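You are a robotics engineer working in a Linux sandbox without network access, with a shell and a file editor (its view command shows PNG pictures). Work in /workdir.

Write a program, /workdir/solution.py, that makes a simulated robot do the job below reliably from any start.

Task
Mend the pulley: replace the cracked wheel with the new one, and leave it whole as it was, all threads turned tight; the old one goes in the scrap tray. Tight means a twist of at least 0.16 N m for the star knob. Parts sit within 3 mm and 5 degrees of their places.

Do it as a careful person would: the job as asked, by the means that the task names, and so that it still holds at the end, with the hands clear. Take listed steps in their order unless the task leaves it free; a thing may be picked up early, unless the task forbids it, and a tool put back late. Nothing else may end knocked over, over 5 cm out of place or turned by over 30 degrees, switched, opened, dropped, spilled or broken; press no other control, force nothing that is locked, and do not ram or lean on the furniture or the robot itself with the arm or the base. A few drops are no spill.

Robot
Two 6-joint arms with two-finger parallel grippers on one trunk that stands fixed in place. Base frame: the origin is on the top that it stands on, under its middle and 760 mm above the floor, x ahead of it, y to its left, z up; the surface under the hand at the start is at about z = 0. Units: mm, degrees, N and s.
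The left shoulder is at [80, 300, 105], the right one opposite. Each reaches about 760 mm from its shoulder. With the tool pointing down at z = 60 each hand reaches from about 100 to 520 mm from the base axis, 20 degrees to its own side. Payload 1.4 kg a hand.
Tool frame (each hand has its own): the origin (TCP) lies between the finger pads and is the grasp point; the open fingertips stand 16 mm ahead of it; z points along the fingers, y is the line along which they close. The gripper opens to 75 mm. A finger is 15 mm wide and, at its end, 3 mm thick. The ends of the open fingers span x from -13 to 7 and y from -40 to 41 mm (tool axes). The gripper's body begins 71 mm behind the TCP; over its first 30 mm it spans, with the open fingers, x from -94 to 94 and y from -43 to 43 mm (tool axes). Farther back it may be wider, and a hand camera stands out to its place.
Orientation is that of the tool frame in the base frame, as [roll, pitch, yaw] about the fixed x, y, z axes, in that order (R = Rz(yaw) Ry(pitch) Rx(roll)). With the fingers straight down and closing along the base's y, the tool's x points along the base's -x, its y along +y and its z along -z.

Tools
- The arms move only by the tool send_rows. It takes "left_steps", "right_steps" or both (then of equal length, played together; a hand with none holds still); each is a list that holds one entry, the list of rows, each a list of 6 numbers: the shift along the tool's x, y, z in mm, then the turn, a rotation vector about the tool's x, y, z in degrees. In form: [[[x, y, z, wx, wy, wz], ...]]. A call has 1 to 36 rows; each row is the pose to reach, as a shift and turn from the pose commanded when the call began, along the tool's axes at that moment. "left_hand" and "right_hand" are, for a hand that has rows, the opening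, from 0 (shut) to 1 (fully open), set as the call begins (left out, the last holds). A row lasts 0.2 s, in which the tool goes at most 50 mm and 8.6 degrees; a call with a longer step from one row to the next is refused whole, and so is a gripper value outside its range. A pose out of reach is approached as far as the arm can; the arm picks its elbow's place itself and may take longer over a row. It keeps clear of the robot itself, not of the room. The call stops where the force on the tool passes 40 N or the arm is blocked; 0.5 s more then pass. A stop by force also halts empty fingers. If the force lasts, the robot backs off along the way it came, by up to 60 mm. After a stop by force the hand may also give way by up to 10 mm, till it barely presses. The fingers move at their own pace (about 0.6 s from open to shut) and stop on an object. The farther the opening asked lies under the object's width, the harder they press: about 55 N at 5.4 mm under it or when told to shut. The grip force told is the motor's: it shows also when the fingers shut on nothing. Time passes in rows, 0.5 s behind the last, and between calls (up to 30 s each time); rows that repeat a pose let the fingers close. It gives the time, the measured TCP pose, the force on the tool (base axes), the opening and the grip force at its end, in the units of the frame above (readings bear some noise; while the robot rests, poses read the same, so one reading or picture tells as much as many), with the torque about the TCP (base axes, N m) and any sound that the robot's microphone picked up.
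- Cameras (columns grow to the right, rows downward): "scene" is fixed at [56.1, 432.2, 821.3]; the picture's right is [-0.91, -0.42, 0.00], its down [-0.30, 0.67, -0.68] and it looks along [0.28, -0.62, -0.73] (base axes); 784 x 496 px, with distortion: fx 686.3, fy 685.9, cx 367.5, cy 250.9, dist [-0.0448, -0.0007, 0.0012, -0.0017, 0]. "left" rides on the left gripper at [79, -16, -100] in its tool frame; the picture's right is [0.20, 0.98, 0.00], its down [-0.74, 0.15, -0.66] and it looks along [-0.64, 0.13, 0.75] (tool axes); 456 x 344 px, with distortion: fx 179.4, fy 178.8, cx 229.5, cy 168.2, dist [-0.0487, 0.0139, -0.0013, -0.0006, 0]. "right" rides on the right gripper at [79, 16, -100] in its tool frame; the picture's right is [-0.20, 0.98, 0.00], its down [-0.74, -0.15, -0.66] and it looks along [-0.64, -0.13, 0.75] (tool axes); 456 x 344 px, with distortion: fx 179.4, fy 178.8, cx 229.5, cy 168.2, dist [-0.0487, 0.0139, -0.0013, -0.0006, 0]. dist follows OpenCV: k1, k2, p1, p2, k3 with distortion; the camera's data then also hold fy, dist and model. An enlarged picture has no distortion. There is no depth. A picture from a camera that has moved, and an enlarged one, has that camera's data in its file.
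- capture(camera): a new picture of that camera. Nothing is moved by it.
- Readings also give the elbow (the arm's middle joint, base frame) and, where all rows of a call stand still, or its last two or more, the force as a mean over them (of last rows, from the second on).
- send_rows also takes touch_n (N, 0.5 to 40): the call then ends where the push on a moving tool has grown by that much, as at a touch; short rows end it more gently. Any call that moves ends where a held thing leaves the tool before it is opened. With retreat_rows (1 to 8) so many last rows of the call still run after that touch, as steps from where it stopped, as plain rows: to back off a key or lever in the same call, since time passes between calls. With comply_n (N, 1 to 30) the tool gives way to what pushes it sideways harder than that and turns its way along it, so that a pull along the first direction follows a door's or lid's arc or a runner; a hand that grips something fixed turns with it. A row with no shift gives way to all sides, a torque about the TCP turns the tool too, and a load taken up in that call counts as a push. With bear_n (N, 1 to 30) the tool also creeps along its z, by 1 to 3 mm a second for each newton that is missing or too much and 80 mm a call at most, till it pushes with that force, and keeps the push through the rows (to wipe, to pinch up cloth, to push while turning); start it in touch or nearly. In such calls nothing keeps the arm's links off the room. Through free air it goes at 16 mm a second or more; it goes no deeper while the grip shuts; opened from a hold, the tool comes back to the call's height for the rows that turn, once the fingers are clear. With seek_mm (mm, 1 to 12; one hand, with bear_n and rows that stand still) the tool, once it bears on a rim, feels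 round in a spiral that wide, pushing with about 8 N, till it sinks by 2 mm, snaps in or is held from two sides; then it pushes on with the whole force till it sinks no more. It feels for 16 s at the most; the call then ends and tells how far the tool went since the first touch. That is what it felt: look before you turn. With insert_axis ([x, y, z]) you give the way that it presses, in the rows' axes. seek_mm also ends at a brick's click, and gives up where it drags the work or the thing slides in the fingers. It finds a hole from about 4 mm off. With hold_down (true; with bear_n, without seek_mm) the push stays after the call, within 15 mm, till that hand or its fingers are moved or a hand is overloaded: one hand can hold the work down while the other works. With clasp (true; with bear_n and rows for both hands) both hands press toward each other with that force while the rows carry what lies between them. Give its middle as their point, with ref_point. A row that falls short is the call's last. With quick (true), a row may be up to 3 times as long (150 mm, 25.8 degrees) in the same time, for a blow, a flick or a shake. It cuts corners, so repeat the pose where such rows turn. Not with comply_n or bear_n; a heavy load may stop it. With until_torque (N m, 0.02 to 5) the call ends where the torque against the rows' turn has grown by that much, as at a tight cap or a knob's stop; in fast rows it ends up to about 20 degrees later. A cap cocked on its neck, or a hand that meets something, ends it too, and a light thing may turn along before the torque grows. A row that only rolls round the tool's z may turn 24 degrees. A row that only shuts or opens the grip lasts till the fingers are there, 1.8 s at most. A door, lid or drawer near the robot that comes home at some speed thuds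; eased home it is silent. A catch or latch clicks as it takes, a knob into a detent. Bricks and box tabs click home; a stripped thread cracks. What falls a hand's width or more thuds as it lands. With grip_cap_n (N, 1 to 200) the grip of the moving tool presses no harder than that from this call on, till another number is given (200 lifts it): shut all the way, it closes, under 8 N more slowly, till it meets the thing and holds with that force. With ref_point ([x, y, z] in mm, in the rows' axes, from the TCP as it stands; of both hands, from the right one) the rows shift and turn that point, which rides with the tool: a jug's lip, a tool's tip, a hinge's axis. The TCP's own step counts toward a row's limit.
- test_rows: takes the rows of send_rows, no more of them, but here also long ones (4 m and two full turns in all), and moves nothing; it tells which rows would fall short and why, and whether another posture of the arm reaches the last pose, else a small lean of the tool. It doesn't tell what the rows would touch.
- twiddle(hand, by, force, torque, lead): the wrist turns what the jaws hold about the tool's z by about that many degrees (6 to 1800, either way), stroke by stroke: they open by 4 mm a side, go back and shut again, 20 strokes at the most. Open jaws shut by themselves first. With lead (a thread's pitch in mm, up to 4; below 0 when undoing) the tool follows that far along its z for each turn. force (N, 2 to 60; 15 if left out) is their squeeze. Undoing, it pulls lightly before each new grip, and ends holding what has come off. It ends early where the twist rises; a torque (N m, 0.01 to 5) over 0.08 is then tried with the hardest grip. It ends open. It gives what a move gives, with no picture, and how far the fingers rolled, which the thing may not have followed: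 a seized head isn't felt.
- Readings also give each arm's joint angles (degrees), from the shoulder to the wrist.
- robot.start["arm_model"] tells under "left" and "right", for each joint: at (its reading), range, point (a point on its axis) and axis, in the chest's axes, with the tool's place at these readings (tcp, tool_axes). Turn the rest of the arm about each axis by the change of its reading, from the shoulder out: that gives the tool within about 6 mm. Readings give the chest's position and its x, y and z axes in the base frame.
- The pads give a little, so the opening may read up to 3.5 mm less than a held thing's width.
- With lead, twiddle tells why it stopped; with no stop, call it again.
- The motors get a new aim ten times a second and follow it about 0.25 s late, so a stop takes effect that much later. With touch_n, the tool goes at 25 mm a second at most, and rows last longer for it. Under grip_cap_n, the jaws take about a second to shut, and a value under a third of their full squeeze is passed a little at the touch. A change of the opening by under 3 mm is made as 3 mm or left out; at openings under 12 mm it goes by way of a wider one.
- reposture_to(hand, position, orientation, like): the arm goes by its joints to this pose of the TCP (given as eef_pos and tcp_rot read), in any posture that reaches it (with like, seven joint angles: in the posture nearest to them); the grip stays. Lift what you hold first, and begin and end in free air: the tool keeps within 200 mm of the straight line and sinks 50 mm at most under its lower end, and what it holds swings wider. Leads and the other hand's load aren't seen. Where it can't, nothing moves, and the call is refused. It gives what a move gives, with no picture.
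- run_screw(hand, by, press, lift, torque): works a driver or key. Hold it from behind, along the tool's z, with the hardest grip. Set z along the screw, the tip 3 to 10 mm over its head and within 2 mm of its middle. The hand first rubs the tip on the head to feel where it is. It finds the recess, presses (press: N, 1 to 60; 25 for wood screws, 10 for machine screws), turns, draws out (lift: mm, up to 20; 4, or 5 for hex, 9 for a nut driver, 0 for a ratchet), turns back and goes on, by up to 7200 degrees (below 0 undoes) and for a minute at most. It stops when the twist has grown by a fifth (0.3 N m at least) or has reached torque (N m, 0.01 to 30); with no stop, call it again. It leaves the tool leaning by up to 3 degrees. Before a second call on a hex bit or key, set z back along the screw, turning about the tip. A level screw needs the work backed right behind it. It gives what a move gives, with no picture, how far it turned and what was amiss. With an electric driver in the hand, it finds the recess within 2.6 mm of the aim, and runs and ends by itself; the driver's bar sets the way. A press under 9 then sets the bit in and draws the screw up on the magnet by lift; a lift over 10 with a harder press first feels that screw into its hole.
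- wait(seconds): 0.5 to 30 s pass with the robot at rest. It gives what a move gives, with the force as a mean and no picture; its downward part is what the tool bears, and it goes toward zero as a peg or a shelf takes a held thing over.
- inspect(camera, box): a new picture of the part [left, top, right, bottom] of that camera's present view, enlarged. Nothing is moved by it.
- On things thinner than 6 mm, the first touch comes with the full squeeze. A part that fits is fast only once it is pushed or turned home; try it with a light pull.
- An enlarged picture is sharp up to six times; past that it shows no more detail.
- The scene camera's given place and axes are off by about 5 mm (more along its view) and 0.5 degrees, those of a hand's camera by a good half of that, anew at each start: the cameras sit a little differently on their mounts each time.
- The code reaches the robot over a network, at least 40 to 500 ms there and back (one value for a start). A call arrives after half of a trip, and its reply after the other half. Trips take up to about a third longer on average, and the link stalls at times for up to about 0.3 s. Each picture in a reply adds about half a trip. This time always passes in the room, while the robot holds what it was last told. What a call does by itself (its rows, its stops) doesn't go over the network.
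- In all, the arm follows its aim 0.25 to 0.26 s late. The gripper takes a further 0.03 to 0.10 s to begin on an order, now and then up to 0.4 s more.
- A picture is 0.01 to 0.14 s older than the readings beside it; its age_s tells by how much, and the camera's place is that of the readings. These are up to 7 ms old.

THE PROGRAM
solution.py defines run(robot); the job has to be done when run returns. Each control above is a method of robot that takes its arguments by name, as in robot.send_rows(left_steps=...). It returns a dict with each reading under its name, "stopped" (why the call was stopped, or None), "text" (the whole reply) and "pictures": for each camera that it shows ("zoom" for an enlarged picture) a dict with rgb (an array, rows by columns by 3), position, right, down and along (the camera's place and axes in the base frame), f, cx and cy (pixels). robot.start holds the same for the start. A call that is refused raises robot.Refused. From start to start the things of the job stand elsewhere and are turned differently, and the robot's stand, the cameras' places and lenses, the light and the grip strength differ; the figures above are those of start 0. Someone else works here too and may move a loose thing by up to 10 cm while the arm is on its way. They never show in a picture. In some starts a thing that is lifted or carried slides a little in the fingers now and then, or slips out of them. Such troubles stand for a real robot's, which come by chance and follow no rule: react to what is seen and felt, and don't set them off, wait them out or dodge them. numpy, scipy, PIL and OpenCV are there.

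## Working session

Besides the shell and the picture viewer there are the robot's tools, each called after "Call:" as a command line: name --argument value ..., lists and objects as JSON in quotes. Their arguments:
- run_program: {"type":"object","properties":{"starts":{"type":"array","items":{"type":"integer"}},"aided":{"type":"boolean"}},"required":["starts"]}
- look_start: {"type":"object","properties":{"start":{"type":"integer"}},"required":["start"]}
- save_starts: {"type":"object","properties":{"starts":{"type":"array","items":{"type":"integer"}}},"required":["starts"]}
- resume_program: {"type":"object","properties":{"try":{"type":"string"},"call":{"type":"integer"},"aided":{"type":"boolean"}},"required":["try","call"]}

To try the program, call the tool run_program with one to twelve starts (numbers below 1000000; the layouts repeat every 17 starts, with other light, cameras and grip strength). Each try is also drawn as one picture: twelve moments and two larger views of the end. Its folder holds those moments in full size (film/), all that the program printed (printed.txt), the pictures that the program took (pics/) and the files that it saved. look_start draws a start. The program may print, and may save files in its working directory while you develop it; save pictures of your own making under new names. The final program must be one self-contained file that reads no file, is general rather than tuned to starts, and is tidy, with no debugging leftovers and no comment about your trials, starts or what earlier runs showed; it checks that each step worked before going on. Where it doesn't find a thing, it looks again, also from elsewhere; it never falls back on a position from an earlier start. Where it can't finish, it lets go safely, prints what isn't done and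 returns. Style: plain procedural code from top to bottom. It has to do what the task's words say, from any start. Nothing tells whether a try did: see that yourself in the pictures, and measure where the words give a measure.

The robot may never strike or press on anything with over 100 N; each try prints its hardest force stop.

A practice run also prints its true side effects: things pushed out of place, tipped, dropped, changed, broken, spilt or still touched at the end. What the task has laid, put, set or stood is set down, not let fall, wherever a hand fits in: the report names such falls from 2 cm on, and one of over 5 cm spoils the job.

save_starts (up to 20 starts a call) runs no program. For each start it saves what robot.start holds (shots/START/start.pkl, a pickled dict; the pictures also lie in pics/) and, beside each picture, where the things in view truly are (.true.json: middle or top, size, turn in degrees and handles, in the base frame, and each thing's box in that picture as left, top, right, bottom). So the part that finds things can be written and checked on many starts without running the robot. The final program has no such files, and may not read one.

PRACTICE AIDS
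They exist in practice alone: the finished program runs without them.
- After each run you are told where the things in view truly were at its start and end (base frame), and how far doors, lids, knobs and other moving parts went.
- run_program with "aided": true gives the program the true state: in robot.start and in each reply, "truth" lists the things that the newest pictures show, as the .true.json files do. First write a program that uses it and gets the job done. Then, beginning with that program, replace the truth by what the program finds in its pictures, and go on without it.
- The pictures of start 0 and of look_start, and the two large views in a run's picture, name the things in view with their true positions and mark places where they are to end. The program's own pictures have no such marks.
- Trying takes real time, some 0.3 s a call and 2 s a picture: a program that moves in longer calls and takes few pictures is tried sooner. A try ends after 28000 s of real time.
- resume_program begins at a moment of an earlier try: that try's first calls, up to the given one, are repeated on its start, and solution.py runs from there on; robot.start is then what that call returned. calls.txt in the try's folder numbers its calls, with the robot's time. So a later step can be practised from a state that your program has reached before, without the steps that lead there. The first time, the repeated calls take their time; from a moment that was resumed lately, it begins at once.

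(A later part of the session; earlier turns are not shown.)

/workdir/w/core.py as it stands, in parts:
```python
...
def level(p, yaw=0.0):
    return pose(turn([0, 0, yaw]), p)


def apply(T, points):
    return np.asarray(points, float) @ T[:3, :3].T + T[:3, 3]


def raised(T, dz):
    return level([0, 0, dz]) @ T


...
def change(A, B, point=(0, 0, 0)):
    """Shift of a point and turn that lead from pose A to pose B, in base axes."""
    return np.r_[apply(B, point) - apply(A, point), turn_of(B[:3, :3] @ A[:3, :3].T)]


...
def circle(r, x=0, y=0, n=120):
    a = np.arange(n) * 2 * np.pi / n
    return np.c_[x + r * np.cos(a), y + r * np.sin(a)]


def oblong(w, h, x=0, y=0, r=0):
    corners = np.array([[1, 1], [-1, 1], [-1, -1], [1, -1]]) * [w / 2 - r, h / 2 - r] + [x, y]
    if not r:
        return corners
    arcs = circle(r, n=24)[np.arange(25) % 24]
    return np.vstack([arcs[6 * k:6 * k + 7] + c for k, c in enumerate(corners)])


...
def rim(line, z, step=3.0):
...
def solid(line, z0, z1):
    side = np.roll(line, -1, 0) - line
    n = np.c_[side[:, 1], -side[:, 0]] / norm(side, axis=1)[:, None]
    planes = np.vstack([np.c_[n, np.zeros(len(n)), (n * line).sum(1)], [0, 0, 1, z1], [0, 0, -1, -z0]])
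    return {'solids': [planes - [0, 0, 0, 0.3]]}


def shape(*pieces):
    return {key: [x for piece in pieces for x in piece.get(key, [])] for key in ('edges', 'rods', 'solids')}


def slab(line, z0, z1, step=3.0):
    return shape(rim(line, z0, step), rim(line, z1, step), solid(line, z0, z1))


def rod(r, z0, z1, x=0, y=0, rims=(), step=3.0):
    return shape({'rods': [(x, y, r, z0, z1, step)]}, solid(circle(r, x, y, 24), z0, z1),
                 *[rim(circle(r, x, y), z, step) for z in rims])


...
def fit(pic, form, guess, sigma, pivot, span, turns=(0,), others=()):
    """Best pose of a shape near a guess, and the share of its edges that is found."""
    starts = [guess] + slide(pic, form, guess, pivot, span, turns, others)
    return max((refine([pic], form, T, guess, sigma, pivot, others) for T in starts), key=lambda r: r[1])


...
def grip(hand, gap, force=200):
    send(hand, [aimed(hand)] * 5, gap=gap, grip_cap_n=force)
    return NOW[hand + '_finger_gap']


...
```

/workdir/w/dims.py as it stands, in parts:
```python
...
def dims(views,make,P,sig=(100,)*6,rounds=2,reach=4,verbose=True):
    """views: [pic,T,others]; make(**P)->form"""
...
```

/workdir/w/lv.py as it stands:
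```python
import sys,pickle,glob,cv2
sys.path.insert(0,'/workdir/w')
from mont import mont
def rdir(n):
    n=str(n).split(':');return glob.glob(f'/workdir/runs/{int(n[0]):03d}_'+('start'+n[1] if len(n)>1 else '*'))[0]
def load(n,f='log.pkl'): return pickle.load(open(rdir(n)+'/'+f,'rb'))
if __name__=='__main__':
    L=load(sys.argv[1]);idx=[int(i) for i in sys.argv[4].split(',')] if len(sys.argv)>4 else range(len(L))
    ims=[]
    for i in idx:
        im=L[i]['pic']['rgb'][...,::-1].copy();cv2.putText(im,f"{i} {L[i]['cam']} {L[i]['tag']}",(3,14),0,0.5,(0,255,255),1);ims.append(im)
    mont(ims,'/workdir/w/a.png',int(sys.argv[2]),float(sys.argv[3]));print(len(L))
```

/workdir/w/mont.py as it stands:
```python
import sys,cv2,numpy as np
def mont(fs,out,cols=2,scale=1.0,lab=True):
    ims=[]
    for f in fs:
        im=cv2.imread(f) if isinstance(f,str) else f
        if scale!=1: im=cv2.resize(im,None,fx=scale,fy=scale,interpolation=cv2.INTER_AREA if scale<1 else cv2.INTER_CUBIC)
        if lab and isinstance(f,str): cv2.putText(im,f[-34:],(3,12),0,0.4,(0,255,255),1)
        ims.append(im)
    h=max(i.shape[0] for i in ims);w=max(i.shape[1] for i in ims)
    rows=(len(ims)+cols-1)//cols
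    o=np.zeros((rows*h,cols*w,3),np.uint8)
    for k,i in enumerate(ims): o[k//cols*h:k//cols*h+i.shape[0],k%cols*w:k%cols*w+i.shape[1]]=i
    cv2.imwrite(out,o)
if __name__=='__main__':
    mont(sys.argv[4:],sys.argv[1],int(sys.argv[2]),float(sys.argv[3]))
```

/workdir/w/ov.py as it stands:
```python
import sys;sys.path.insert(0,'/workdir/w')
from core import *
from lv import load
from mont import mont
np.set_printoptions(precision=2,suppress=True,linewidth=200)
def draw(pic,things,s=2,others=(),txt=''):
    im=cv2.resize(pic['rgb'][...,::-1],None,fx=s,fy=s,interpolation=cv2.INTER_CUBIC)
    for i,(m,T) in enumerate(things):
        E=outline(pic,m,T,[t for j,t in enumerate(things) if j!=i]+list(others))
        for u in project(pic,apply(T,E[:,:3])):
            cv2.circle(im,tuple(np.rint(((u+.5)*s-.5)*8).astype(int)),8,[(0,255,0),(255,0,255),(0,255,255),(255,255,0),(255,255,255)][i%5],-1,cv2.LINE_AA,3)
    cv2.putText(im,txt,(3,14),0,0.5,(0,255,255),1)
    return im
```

```bash
cd /workdir; cat runs/010_start6/printed.txt | cut -c1-200
```

```text
turned 20 t=424.8 [226.4   9.  112.9 -26.5  14.7  -0.5] err [-1.8 -0.3  0.9 -0.2  0.5  0.1] F [-0.2, 1.0, 0.0] T [-0.04, 0.05, -0.06] g 41.9 24.7 
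pull t=426.4 [226.9   9.2 116.6 -26.5  14.7  -0.6] err [-1.4 -0.   0.6 -0.3  0.5  0. ] F [0.5, 1.8, -1.4] T [0.0, 0.02, -0.01] g 41.9 24.2 
pull more t=427.9 [227.2   9.5 119.5 -26.4  14.7  -0.5] err [-1.   0.2  0.5 -0.2  0.5  0.2] F [-1.0, 1.2, -2.0] T [0.0, 0.01, -0.07] g 41.9 25.1 
lifted t=430.3 [227.8   9.2 138.  -26.3  14.9  -0.6] err [-0.4 -0.1  1.1 -0.4  0.3  0.2] F [-0.6, 1.1, -2.6] T [-0.01, 0.01, 0.0] g 41.9 24.0 
knob above t=439.8 [292.9 226.   39.6 -14.9  14.4   0.2] err [-3.2  1.7  1.7  0.3  0.5  0.8] F [0.1, 0.5, 0.6] T [0.03, 0.01, 0.02] g 41.9 24.7 
knob dz 8 t=441.4 [293.2 226.5  35.  -14.9  14.4   0.2] err [-2.9  2.1  1.   0.3  0.5  0.8] F [-0.2, -0.4, 1.3] T [0.03, 0.04, 0.03] g 41.9 24.4 
knob dz 4 t=443.0 [292.8 225.8  31.6 -15.   14.3   0.2] err [-3.2  1.4  1.6  0.4  0.6  0.7] F [0.4, -0.9, 1.1] T [0.01, 0.02, -0.01] g 41.9 24.2 
knob dz 0 t=444.6 [292.6 226.   27.5 -15.   14.4   0.2] err [-3.5  1.7  1.6  0.3  0.5  0.7] F [0.9, -0.4, 0.1] T [-0.01, -0.01, 0.0] g 41.9 24.8 
knob dz -3 t=446.3 [292.  226.   25.4 -15.   14.3   0.2] err [-4.1  1.7  2.5  0.4  0.6  0.7] F [0.9, 1.2, 7.8] T [-0.02, 0.1, 0.01] g 41.9 24.3 
knob dz -6 t=447.9 [291.7 226.   24.8 -15.   14.4   0.2] err [-4.4  1.6  4.9  0.3  0.5  0.7] F [-1.5, 1.6, 19.1] T [0.03, 0.05, -0.01] g 41.9 24.5 
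knob relaxed t=449.1 [292.1 225.8  25.4 -15.   14.5   0.2] err [-3.9  1.4  2.1  0.3  0.4  0.7] F [-0.8, 2.5, 8.7] T [-0.01, 0.0, 0.03] g 41.9 24.8 
   truth [('star knob', 298.0, 223.0, 18.0, 69.0, 0)]
at cover t=482.9 [ 230.7   13.2   82.9 -117.9   20.1   -0. ] err [-0.6  0.5  0.8 -0.2  0.2 -0. ] F [-0.6, 0.6, -0.9] T [0.03, -0.03, 0.0] g 56.1 0.0 
cover gripped t=485.5 [ 230.4   14.    82.7 -117.5   20.1   -0.2] err [-0.9  1.3  0.6 -0.2  0.4  0.3] F [1.1, -1.0, 0.8] T [0.05, -0.02, -0.03] g 35.6 24.7 
cover up t=487.2 [ 229.9   13.4   86.8 -117.5   20.1   -0.3] err [-1.3  0.7 -0.3 -0.1  0.5  0.3] F [-0.9, 0.6, -1.8] T [0.0, 0.01, -0.03] g 35.6 24.6 
cover up t=489.3 [ 230.4   13.3   95.7 -117.4   20.    -0.4] err [-0.8  0.6 -1.4  0.   0.5  0.4] F [-0.4, 0.7, -2.5] T [-0.05, -0.01, -0.05] g 35.6 24.3 
cover up t=492.3 [ 231.1   12.5  116.4 -117.5   20.1   -0.3] err [-0.1 -0.2 -0.7 -0.1  0.5  0.3] F [-0.4, 0.1, -2.2] T [-0.04, -0.01, -0.01] g 35.6 24.6 
cover above t=498.1 [216.6 223.   39.7 -83.   19.7  -0.3] err [-4.5  2.   2.4  0.3  0.3  0.9] F [-0.2, -1.1, -0.2] T [0.03, 0.02, -0.01] g 35.6 24.5 
cover dz 8 t=499.8 [217.  223.2  34.8 -83.   19.7  -0.4] err [-4.1  2.2  1.4  0.3  0.4  0.8] F [-0.6, -0.1, 0.2] T [0.02, 0.01, 0.02] g 35.6 24.8 
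cover dz 4 t=501.4 [216.3 223.2  30.2 -83.   19.6  -0.4] err [-4.7  2.2  0.8  0.4  0.4  0.8] F [0.7, -0.2, -0.1] T [0.05, 0.05, 0.0] g 35.6 24.3 
cover dz 0 t=503.0 [216.9 223.2  26.3 -83.   19.7  -0.3] err [-4.2  2.3  1.   0.3  0.3  0.9] F [-0.4, 0.4, 0.3] T [0.02, -0.04, -0.02] g 35.6 24.8 
cover dz -3 t=504.6 [217.2 223.3  24.2 -82.9  19.6  -0.5] err [-3.9  2.2  1.9  0.4  0.5  0.9] F [-1.6, -0.1, 6.0] T [0.15, 0.07, -0.02] g 35.6 24.5 
cover dz -6 t=506.3 [216.5 223.1  23.3 -83.   19.7  -0.4] err [-4.6  2.   4.   0.3  0.4  0.8] F [-0.9, 1.6, 17.2] T [0.06, 0.16, 0.06] g 35.6 24.5 
cover relaxed t=507.5 [216.9 222.6  23.7 -83.1  19.8  -0.3] err [-4.2  1.5  1.9  0.2  0.3  0.8] F [-1.5, 0.9, 11.5] T [0.0, 0.05, 0.03] g 35.6 24.2 
   truth [('pulley cover', 223.0, 215.0, 18.0, -83.0, 0)]
at spacer t=533.0 [226.   13.   78.  -60.   20.1  -0. ] err [-0.5  2.   1.9  0.1  0.4  0.9] F [-0.5, -0.1, 0.4] T [0.06, -0.01, 0.03] g 45.0 0.1 
spacer gripped t=535.8 [225.5  12.1  77.3 -60.1  20.3  -0.3] err [-1.   1.1  1.4 -0.2  0.5  0.7] F [0.4, -0.4, 3.8] T [0.06, 0.04, 0.0] g 23.9 25.1 
spacer up t=537.9 [225.7  11.5  85.2 -60.1  20.4  -0.3] err [-0.7  0.5 -0.7 -0.3  0.5  0.7] F [0.2, 0.0, -1.6] T [-0.02, 0.0, 0.0] g 23.9 25.3 
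spacer up t=540.5 [225.9  11.2  99.6 -60.1  20.2  -0.3] err [-0.4  0.2 -1.3 -0.1  0.6  0.7] F [-0.6, 0.6, -1.6] T [-0.01, 0.0, 0.0] g 23.9 25.7 
spacer up t=543.5 [226.1  10.5 120.3 -60.1  20.4  -0.3] err [-0.2 -0.4 -0.6 -0.3  0.5  0.7] F [0.1, 0.1, -1.4] T [-0.03, -0.05, 0.01] g 23.9 25.4 
spacer above t=549.2 [334.1 171.4  36.8 -15.4  19.4  -0.5] err [-3.7  1.4  2.  -0.3  0.7  0.1] F [-0.9, -0.4, 0.3] T [0.0, 0.03, -0.03] g 23.9 25.6 
spacer dz 8 t=550.8 [333.3 171.2  32.2 -15.4  19.3  -0.5] err [-4.5  1.1  1.4 -0.3  0.8  0.1] F [0.4, 0.8, 0.2] T [-0.03, 0.03, -0.03] g 23.9 25.7 
spacer dz 4 t=552.4 [333.5 170.8  27.5 -15.4  19.3  -0.5] err [-4.3  0.8  0.6 -0.3  0.8  0.1] F [0.2, 0.3, 1.1] T [-0.05, 0.07, -0.04] g 23.9 25.2 
spacer dz 0 t=554.0 [333.6 170.8  23.  -15.4  19.3  -0.5] err [-4.2  0.7  0.2 -0.3  0.8  0.1] F [0.0, 0.1, 0.1] T [-0.01, 0.02, 0.0] g 23.9 25.4 
spacer dz -3 t=555.6 [333.7 171.   20.6 -15.4  19.4  -0.5] err [-4.1  0.9  0.8 -0.3  0.7  0.1] F [-0.1, 0.0, 0.3] T [-0.02, 0.02, -0.02] g 23.9 25.7 
spacer dz -6 t=557.2 [333.5 170.8  19.4 -15.4  19.3  -0.5] err [-4.3  0.7  2.6 -0.3  0.8  0.1] F [-1.5, 0.9, 8.7] T [0.05, -0.02, 0.03] g 23.9 25.4 
spacer relaxed t=558.4 [333.8 170.9  19.7 -15.3  19.4  -0.5] err [-4.   0.8  1.9 -0.3  0.7  0.2] F [-0.4, 0.4, 4.6] T [0.04, -0.01, -0.02] g 23.9 25.4 
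   truth [('brass spacer', 341.0, 166.0, 10.0, -73.0, 0)]
at old t=581.0 [226.2   4.9  65.8  61.5  20.   -0. ] err [-1.5 -1.   1.2 -0.   0.3  0.3] F [0.2, 0.5, 0.9] T [-0.02, 0.02, 0.01] g 49.9 0.1 
old gripped t=583.6 [225.3   5.3  64.3  61.3  19.9   0.3] err [-2.4 -0.7 -0.3  0.   0.6  0.2] F [-2.1, -2.9, 0.4] T [0.02, -0.05, 0.03] g 28.2 41.1 
old up t=585.5 [225.3   5.5  71.4  61.3  19.6   0.3] err [-2.3 -0.6 -3.2 -0.3  0.8  0.2] F [-0.3, 0.0, -3.0] T [0.01, -0.03, 0.01] g 28.2 41.3 
old up t=588.0 [226.    5.2  91.5  61.1  19.7   0.2] err [-1.5 -1.  -3.1 -0.2  0.6 -0. ] F [-0.4, -0.2, -2.2] T [0.05, 0.0, 0.02] g 28.2 41.9 
old up t=590.4 [225.5   5.6 111.4  61.2  19.6   0.2] err [-1.8 -0.6 -3.2 -0.3  0.7  0. ] F [-0.2, -0.5, -2.0] T [0.04, 0.01, 0.04] g 28.2 41.2 
old up t=592.8 [225.8   6.2 132.   61.2  19.7   0.1] err [-1.4 -0.2 -2.6 -0.3  0.6 -0. ] F [-0.5, -1.4, -2.9] T [0.05, 0.02, 0.01] g 28.2 41.2 
old up t=595.1 [226.6   6.7 152.9  61.2  20.2   0.2] err [-0.5  0.3 -1.7  0.2  0.4  0. ] F [-0.1, -0.8, -2.3] T [0.02, 0.04, -0.02] g 28.2 41.6 
old above t=601.4 [ 311.5 -232.    66.3   14.9   19.3   -0.3] err [-3.1 -1.8 -0.1 -0.5  0.6 -0.5] F [0.0, -0.2, -0.1] T [-0.01, 0.03, -0.05] g 28.2 41.1 
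old dz 8 t=603.2 [ 312.1 -231.5   62.5   14.9   19.4   -0.3] err [-2.5 -1.3  0.1 -0.4  0.5 -0.5] F [-0.1, 0.1, -0.2] T [-0.02, 0.06, -0.02] g 28.2 41.1 
old dz 4 t=605.0 [ 312.8 -232.    59.    14.9   19.4   -0.3] err [-1.7 -1.8  0.6 -0.4  0.5 -0.5] F [0.1, 0.6, -0.5] T [-0.04, 0.04, -0.03] g 28.2 41.5 
old dz 0 t=606.6 [ 312.1 -232.2   54.4   14.9   19.4   -0.3] err [-2.5 -2.1 -0.  -0.4  0.5 -0.5] F [-0.2, 1.3, -0.4] T [0.01, 0.03, -0.02] g 28.2 41.2 
old dz -3 t=608.2 [ 311.6 -232.4   51.5   14.9   19.4   -0.3] err [-2.9 -2.2  0.1 -0.4  0.5 -0.5] F [0.3, 0.7, 0.1] T [-0.03, 0.02, -0.04] g 28.2 41.4 
old dz -6 t=609.9 [ 311.7 -232.3   49.7   15.    19.3   -0.3] err [-2.9 -2.   1.3 -0.5  0.6 -0.4] F [-1.2, 0.1, 4.7] T [-0.1, 0.09, -0.05] g 28.2 41.2 
old relaxed t=611.1 [ 311.8 -232.1   49.7   15.    19.3   -0.3] err [-2.8 -1.9  1.5 -0.5  0.6 -0.5] F [-1.9, -0.1, 5.1] T [-0.08, 0.07, -0.04] g 28.2 41.8 
   truth [('cracked wheel', 316.0, -233.0, 26.0, -164.0, 0)]
checkpoint bare call 333 t 634.2
```

```bash
cd /workdir && python3 w/lv.py 10 4 0.9 0,1,2,3,4,5,6,8,9,10,11,12,13,14,15,16; cp w/a.png w/b.png; python3 w/lv.py 10 4 0.9 17,18,19,20,21,22,23,24,25,26,27,28,29,30,31,32
```

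```text
32Traceback (most recent call last):
  File "/workdir/w/lv.py", line 11, in <module>
    im=L[i]['pic']['rgb'][...,::-1].copy();cv2.putText(im,f"{i} {L[i]['cam']} {L[i]['tag']}",(3,14),0,0.5,(0,255,255),1);ims.append(im)
       ~^^^
IndexError: list index out of range
```

View /workdir/w/b.png

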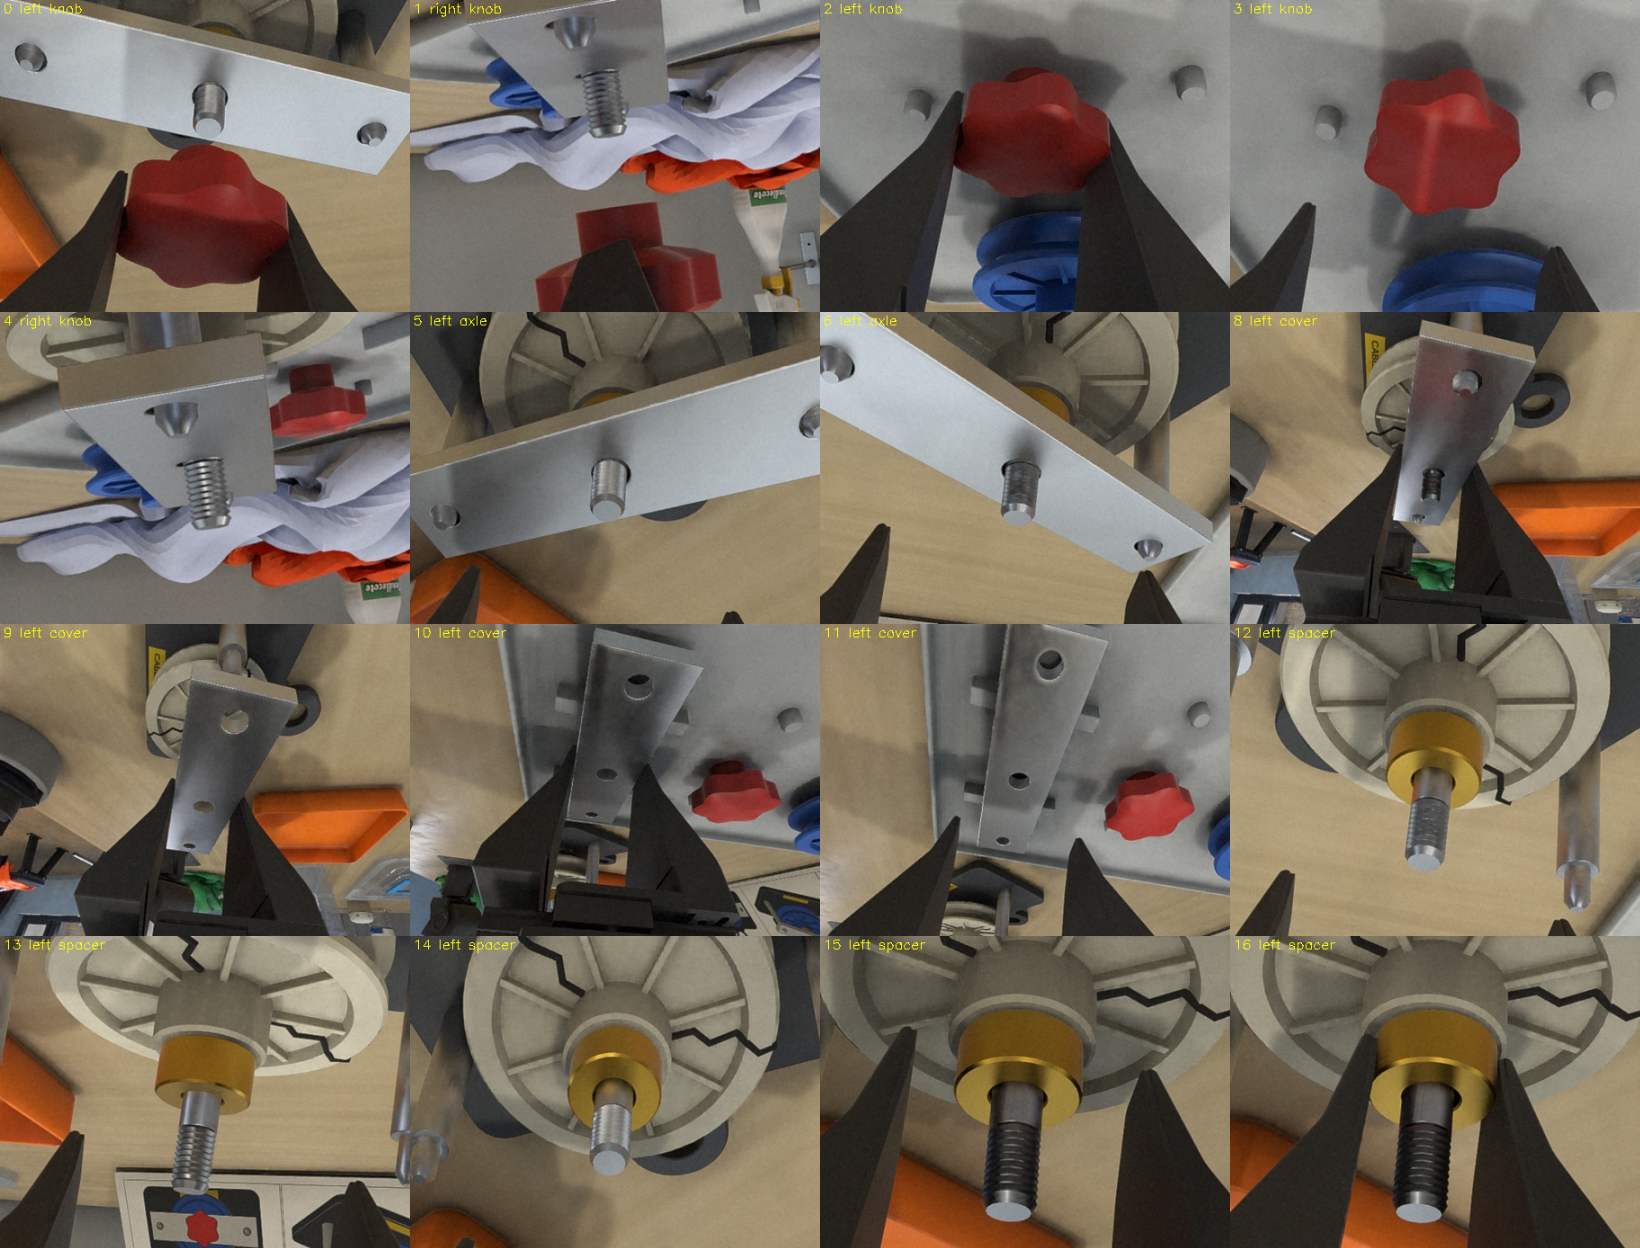

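View /workdir/w/a.png

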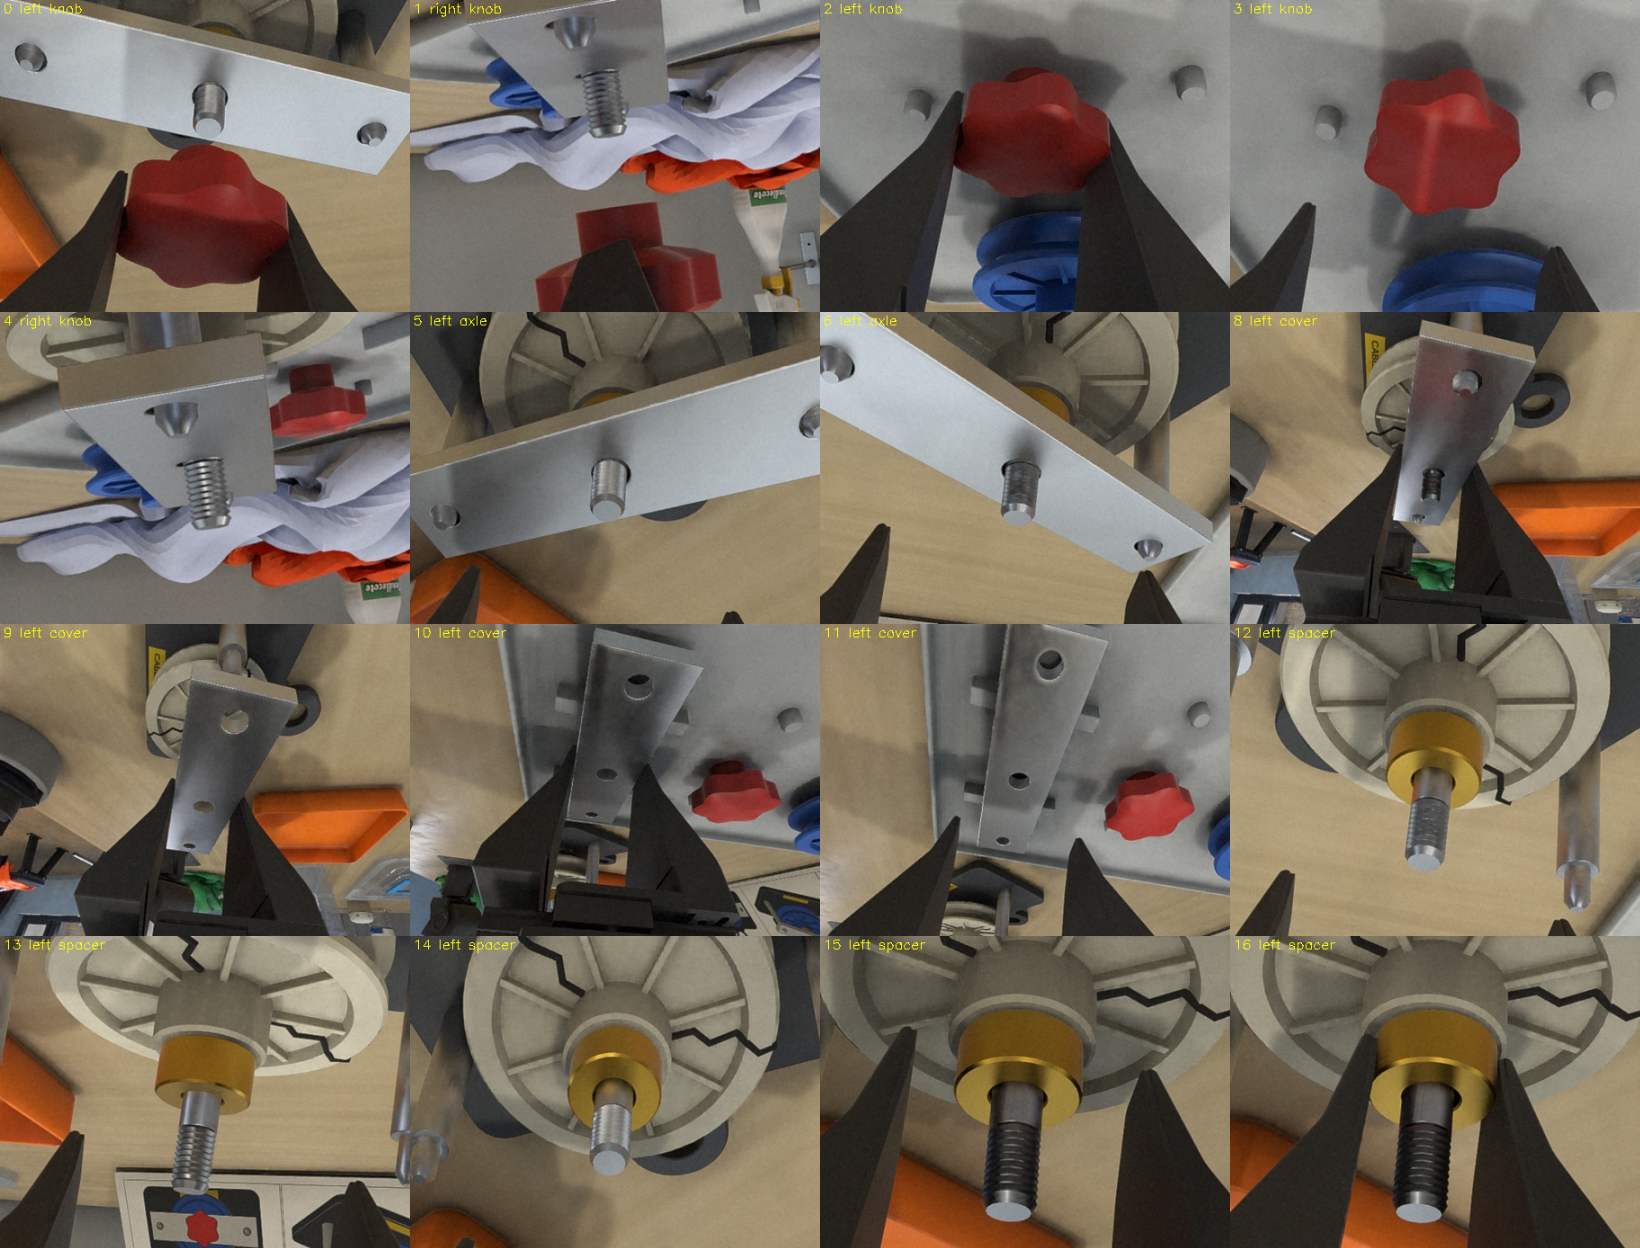

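```bash
cd /workdir && python3 w/lv.py 10 4 0.9 17,18,19,20,22,23,24,25,26,27,29,31
```

```text
32
```

View /workdir/w/a.png

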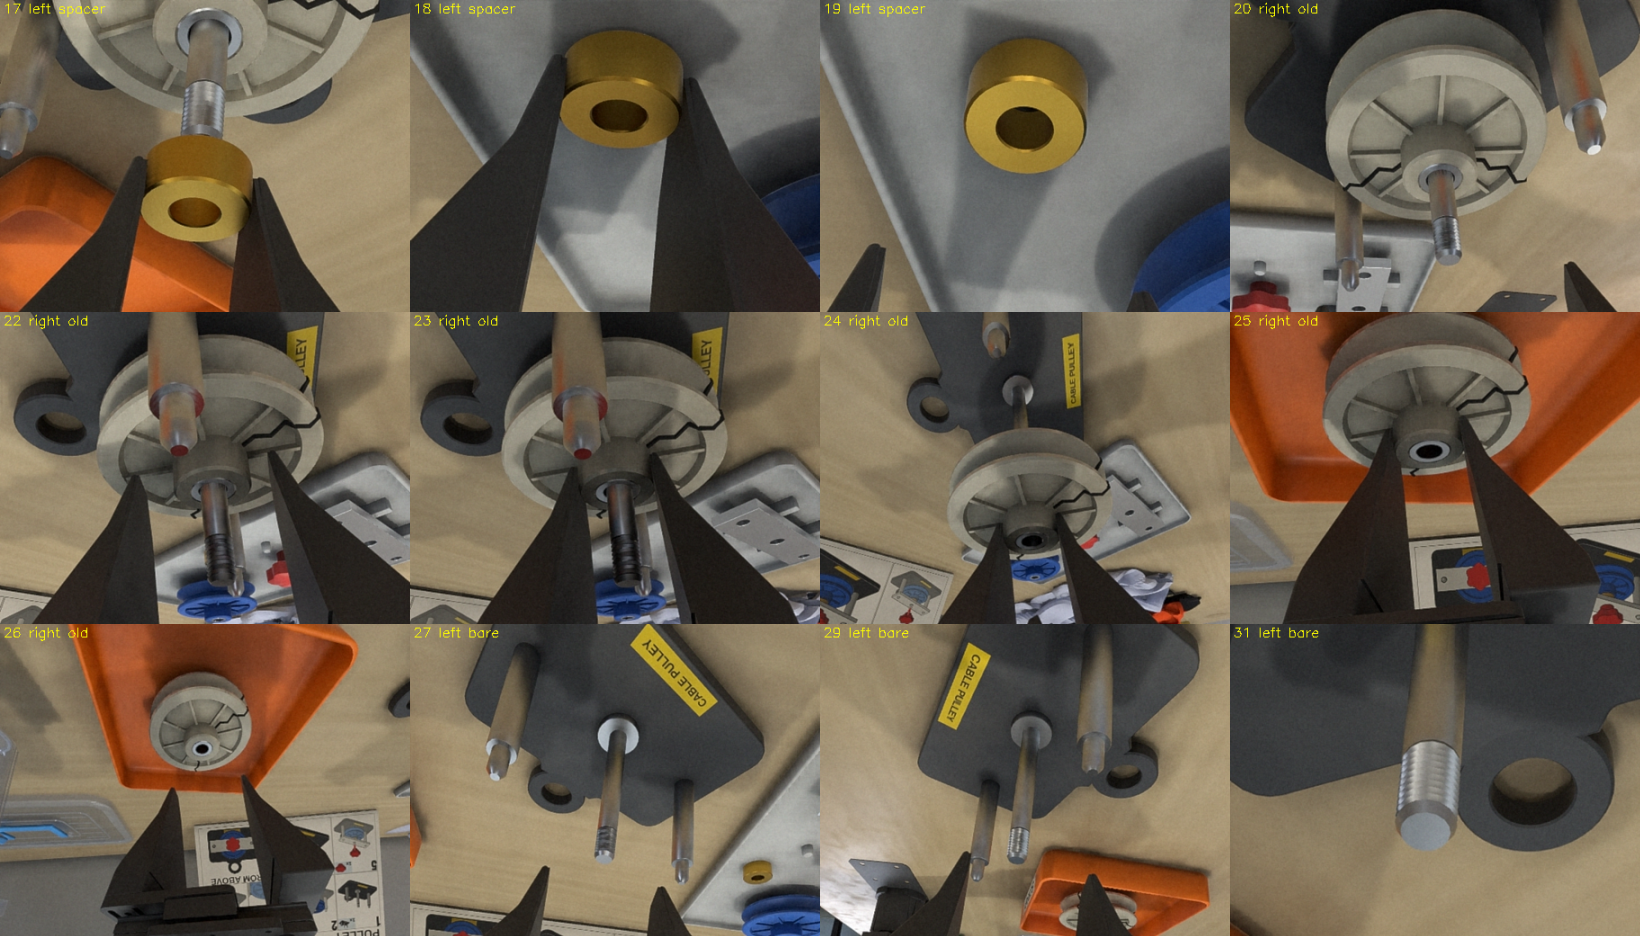

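```bash
cd /workdir && cat > w/t8.py <<'EOF'
from dims import *
import pickle
L=load(10);st,n,e=pickle.load(open('/workdir/runs/010_start6/cp_bare.pkl','rb'));B=e['B']
def fingers(gap):
    P=np.array([[1,0,0,8.5],[0,0,1,17],[0,0,-1,80],[-1,0,1,24],[0,-1,0,.5-gap/2],[0,1,.25,gap/2+9]],float)
    return shape({'solids':[P,P*[1,-1,1,1]]},solid(oblong(87,130,-31),-120,-53))
def occ(i): return [(fingers(L[i]['now'][L[i]['cam']+'_finger_gap']),L[i]['pic']['tool'])]
FREE=[10,10,10,4,4,4]
def make(ra=5,zt=96,rt=3.5,zc=16,rc=12,rp=6.5,zp=72,rpin=4.3,ztip=87,rtip=2.2,xp=58):
    return shape(slab(oblong(152, 100, r=12), 2.4, 11.5), rim(oblong(50.4, 11.3, 0, -41.7), 11.6, 2),
      rod(21.4, 2.5, 11.5, 0, 68, [11.5]), rim(circle(11, 0, 68), 12),
      rod(ra,16.2,93.2),rim(circle(rt),zt),rim(circle(rc),zc,100),solid(circle(11.5,n=24),12,15.5),
      *[shape(rod(rp,12,71.7,s*xp,0,[12]),rim(circle(rp,s*xp),zp),rod(rpin,72,81.2,s*xp,0,step=1.5),rim(circle(rtip,s*xp),ztip)) for s in(1,-1)])
views=[]
for i in range(27,32):
    T,q=fit(L[i]['pic'],make(),B,FREE,[0,0,50],15,(0,),occ(i));views.append([L[i]['pic'],T,occ(i)]);print(i,round(q,2),change(B,T,[0,0,60]))
P=dims(views,make,dict(ra=5,zt=96,rt=3.5,zc=16,rc=12,rp=6.5,zp=72,rpin=4.3,ztip=87,rtip=2.2,xp=58))
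ims=[draw(v[0],[(make(**P),v[1])],2,v[2]) for v in views[::2]]
def sp(r=12,z0=.4,z1=11.6,ri=5.6): return shape(rod(r,.5,11.4,step=1.5),rim(circle(r),z0,1.7),rim(circle(r),z1,1.7),rim(circle(ri),12,1.7))
views=[]
for i in range(12,20):
    pic=L[i]['pic']
    G=raised(B,60) if i<17 else level(apply(pic['tool'],[1,0,16])-[0,0,3.5]) if i<19 else level(apply(L[18]['pic']['tool'],[1,0,16])-[0,0,3.5])
    o=occ(i)+[(make(),B)]
    T,q=fit(pic,sp(),G,[5,5,5,.5,.5,.1],[0,0,6],6,(0,),o);views.append([pic,T,o]);print(i,round(q,2),change(G,T,[0,0,6]))
P=dims(views,sp,dict(z0=.4,z1=11.6,ri=5.6),sig=(100,100,100,.3,.3,.1))
ims+=[draw(v[0],[(sp(**P),v[1])],2,v[2]) for v in views[3::2]]
mont(ims,'/workdir/w/a.png',3,.6)
EOF
cd w && python3 t8.py
```

```text
27 0.87 [-0.6  -0.75  0.99 -0.26 -0.01 -0.15]
28 0.91 [-1.39 -0.14  2.5  -0.48  0.08  0.09]
29 0.88 [0.36 0.82 0.43 0.1  0.29 0.12]
30 0.85 [-0.94 -0.72  0.26 -0.19 -0.09  0.03]
31 0.67 [-0.45 -0.98  0.63  0.21  0.02 -0.31]
ra=4.94(0.04), zt=96.35(0.14), rt=3.95(0.05), zc=15.79(0.18), rc=11.67(0.10), rp=6.42(0.03), zp=72.38(0.13), rpin=3.97(0.07), ztip=85.37(0.13), rtip=1.78(0.07), xp=58.20(0.05)
hits 0:0.98/126 1:0.87/499 2:0.99/229 3:0.71/195 4:0.96/105 5:0.95/100 6:1.00/69 7:1.00/48 8:0.95/58 9:0.96/80 10:0.95/41 11:0.95/58 12:0.88/60 13:0.83/6 14:0.86/14 15:0.88/121 16:0.96/121 17:0.99/76 18:0.96/80 19:0.96/24 20:0.92/24 21:0.96/79 22:0.96/80 23:1.00/18 24:0.96/24
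12 0.79 [-4.07 -0.94  3.71 -0.17  0.81  0.  ]
13 0.84 [-5.88  1.85  3.95  0.19  0.31 -0.  ]
14 0.98 [-2.09  2.34  4.25 -0.6  -0.29  0.  ]
15 0.88 [-4.82  3.31  2.94 -0.44 -0.12  0.  ]
16 0.83 [-3.52  3.07  2.94  0.93  0.61 -0.  ]
17 0.99 [-2.26  3.5   3.53 -0.87 -0.55  0.  ]
18 0.94 [-3.67  0.87  3.38 -0.07 -0.49  0.  ]
19 0.9 [-3.44  0.47  5.56  0.02 -0.65  0.  ]
z0=0.96(0.07), z1=11.41(0.05), ri=5.63(0.03)
hits 0:0.99/180 1:0.90/300 2:0.93/136 3:0.97/35 4:0.95/56
```

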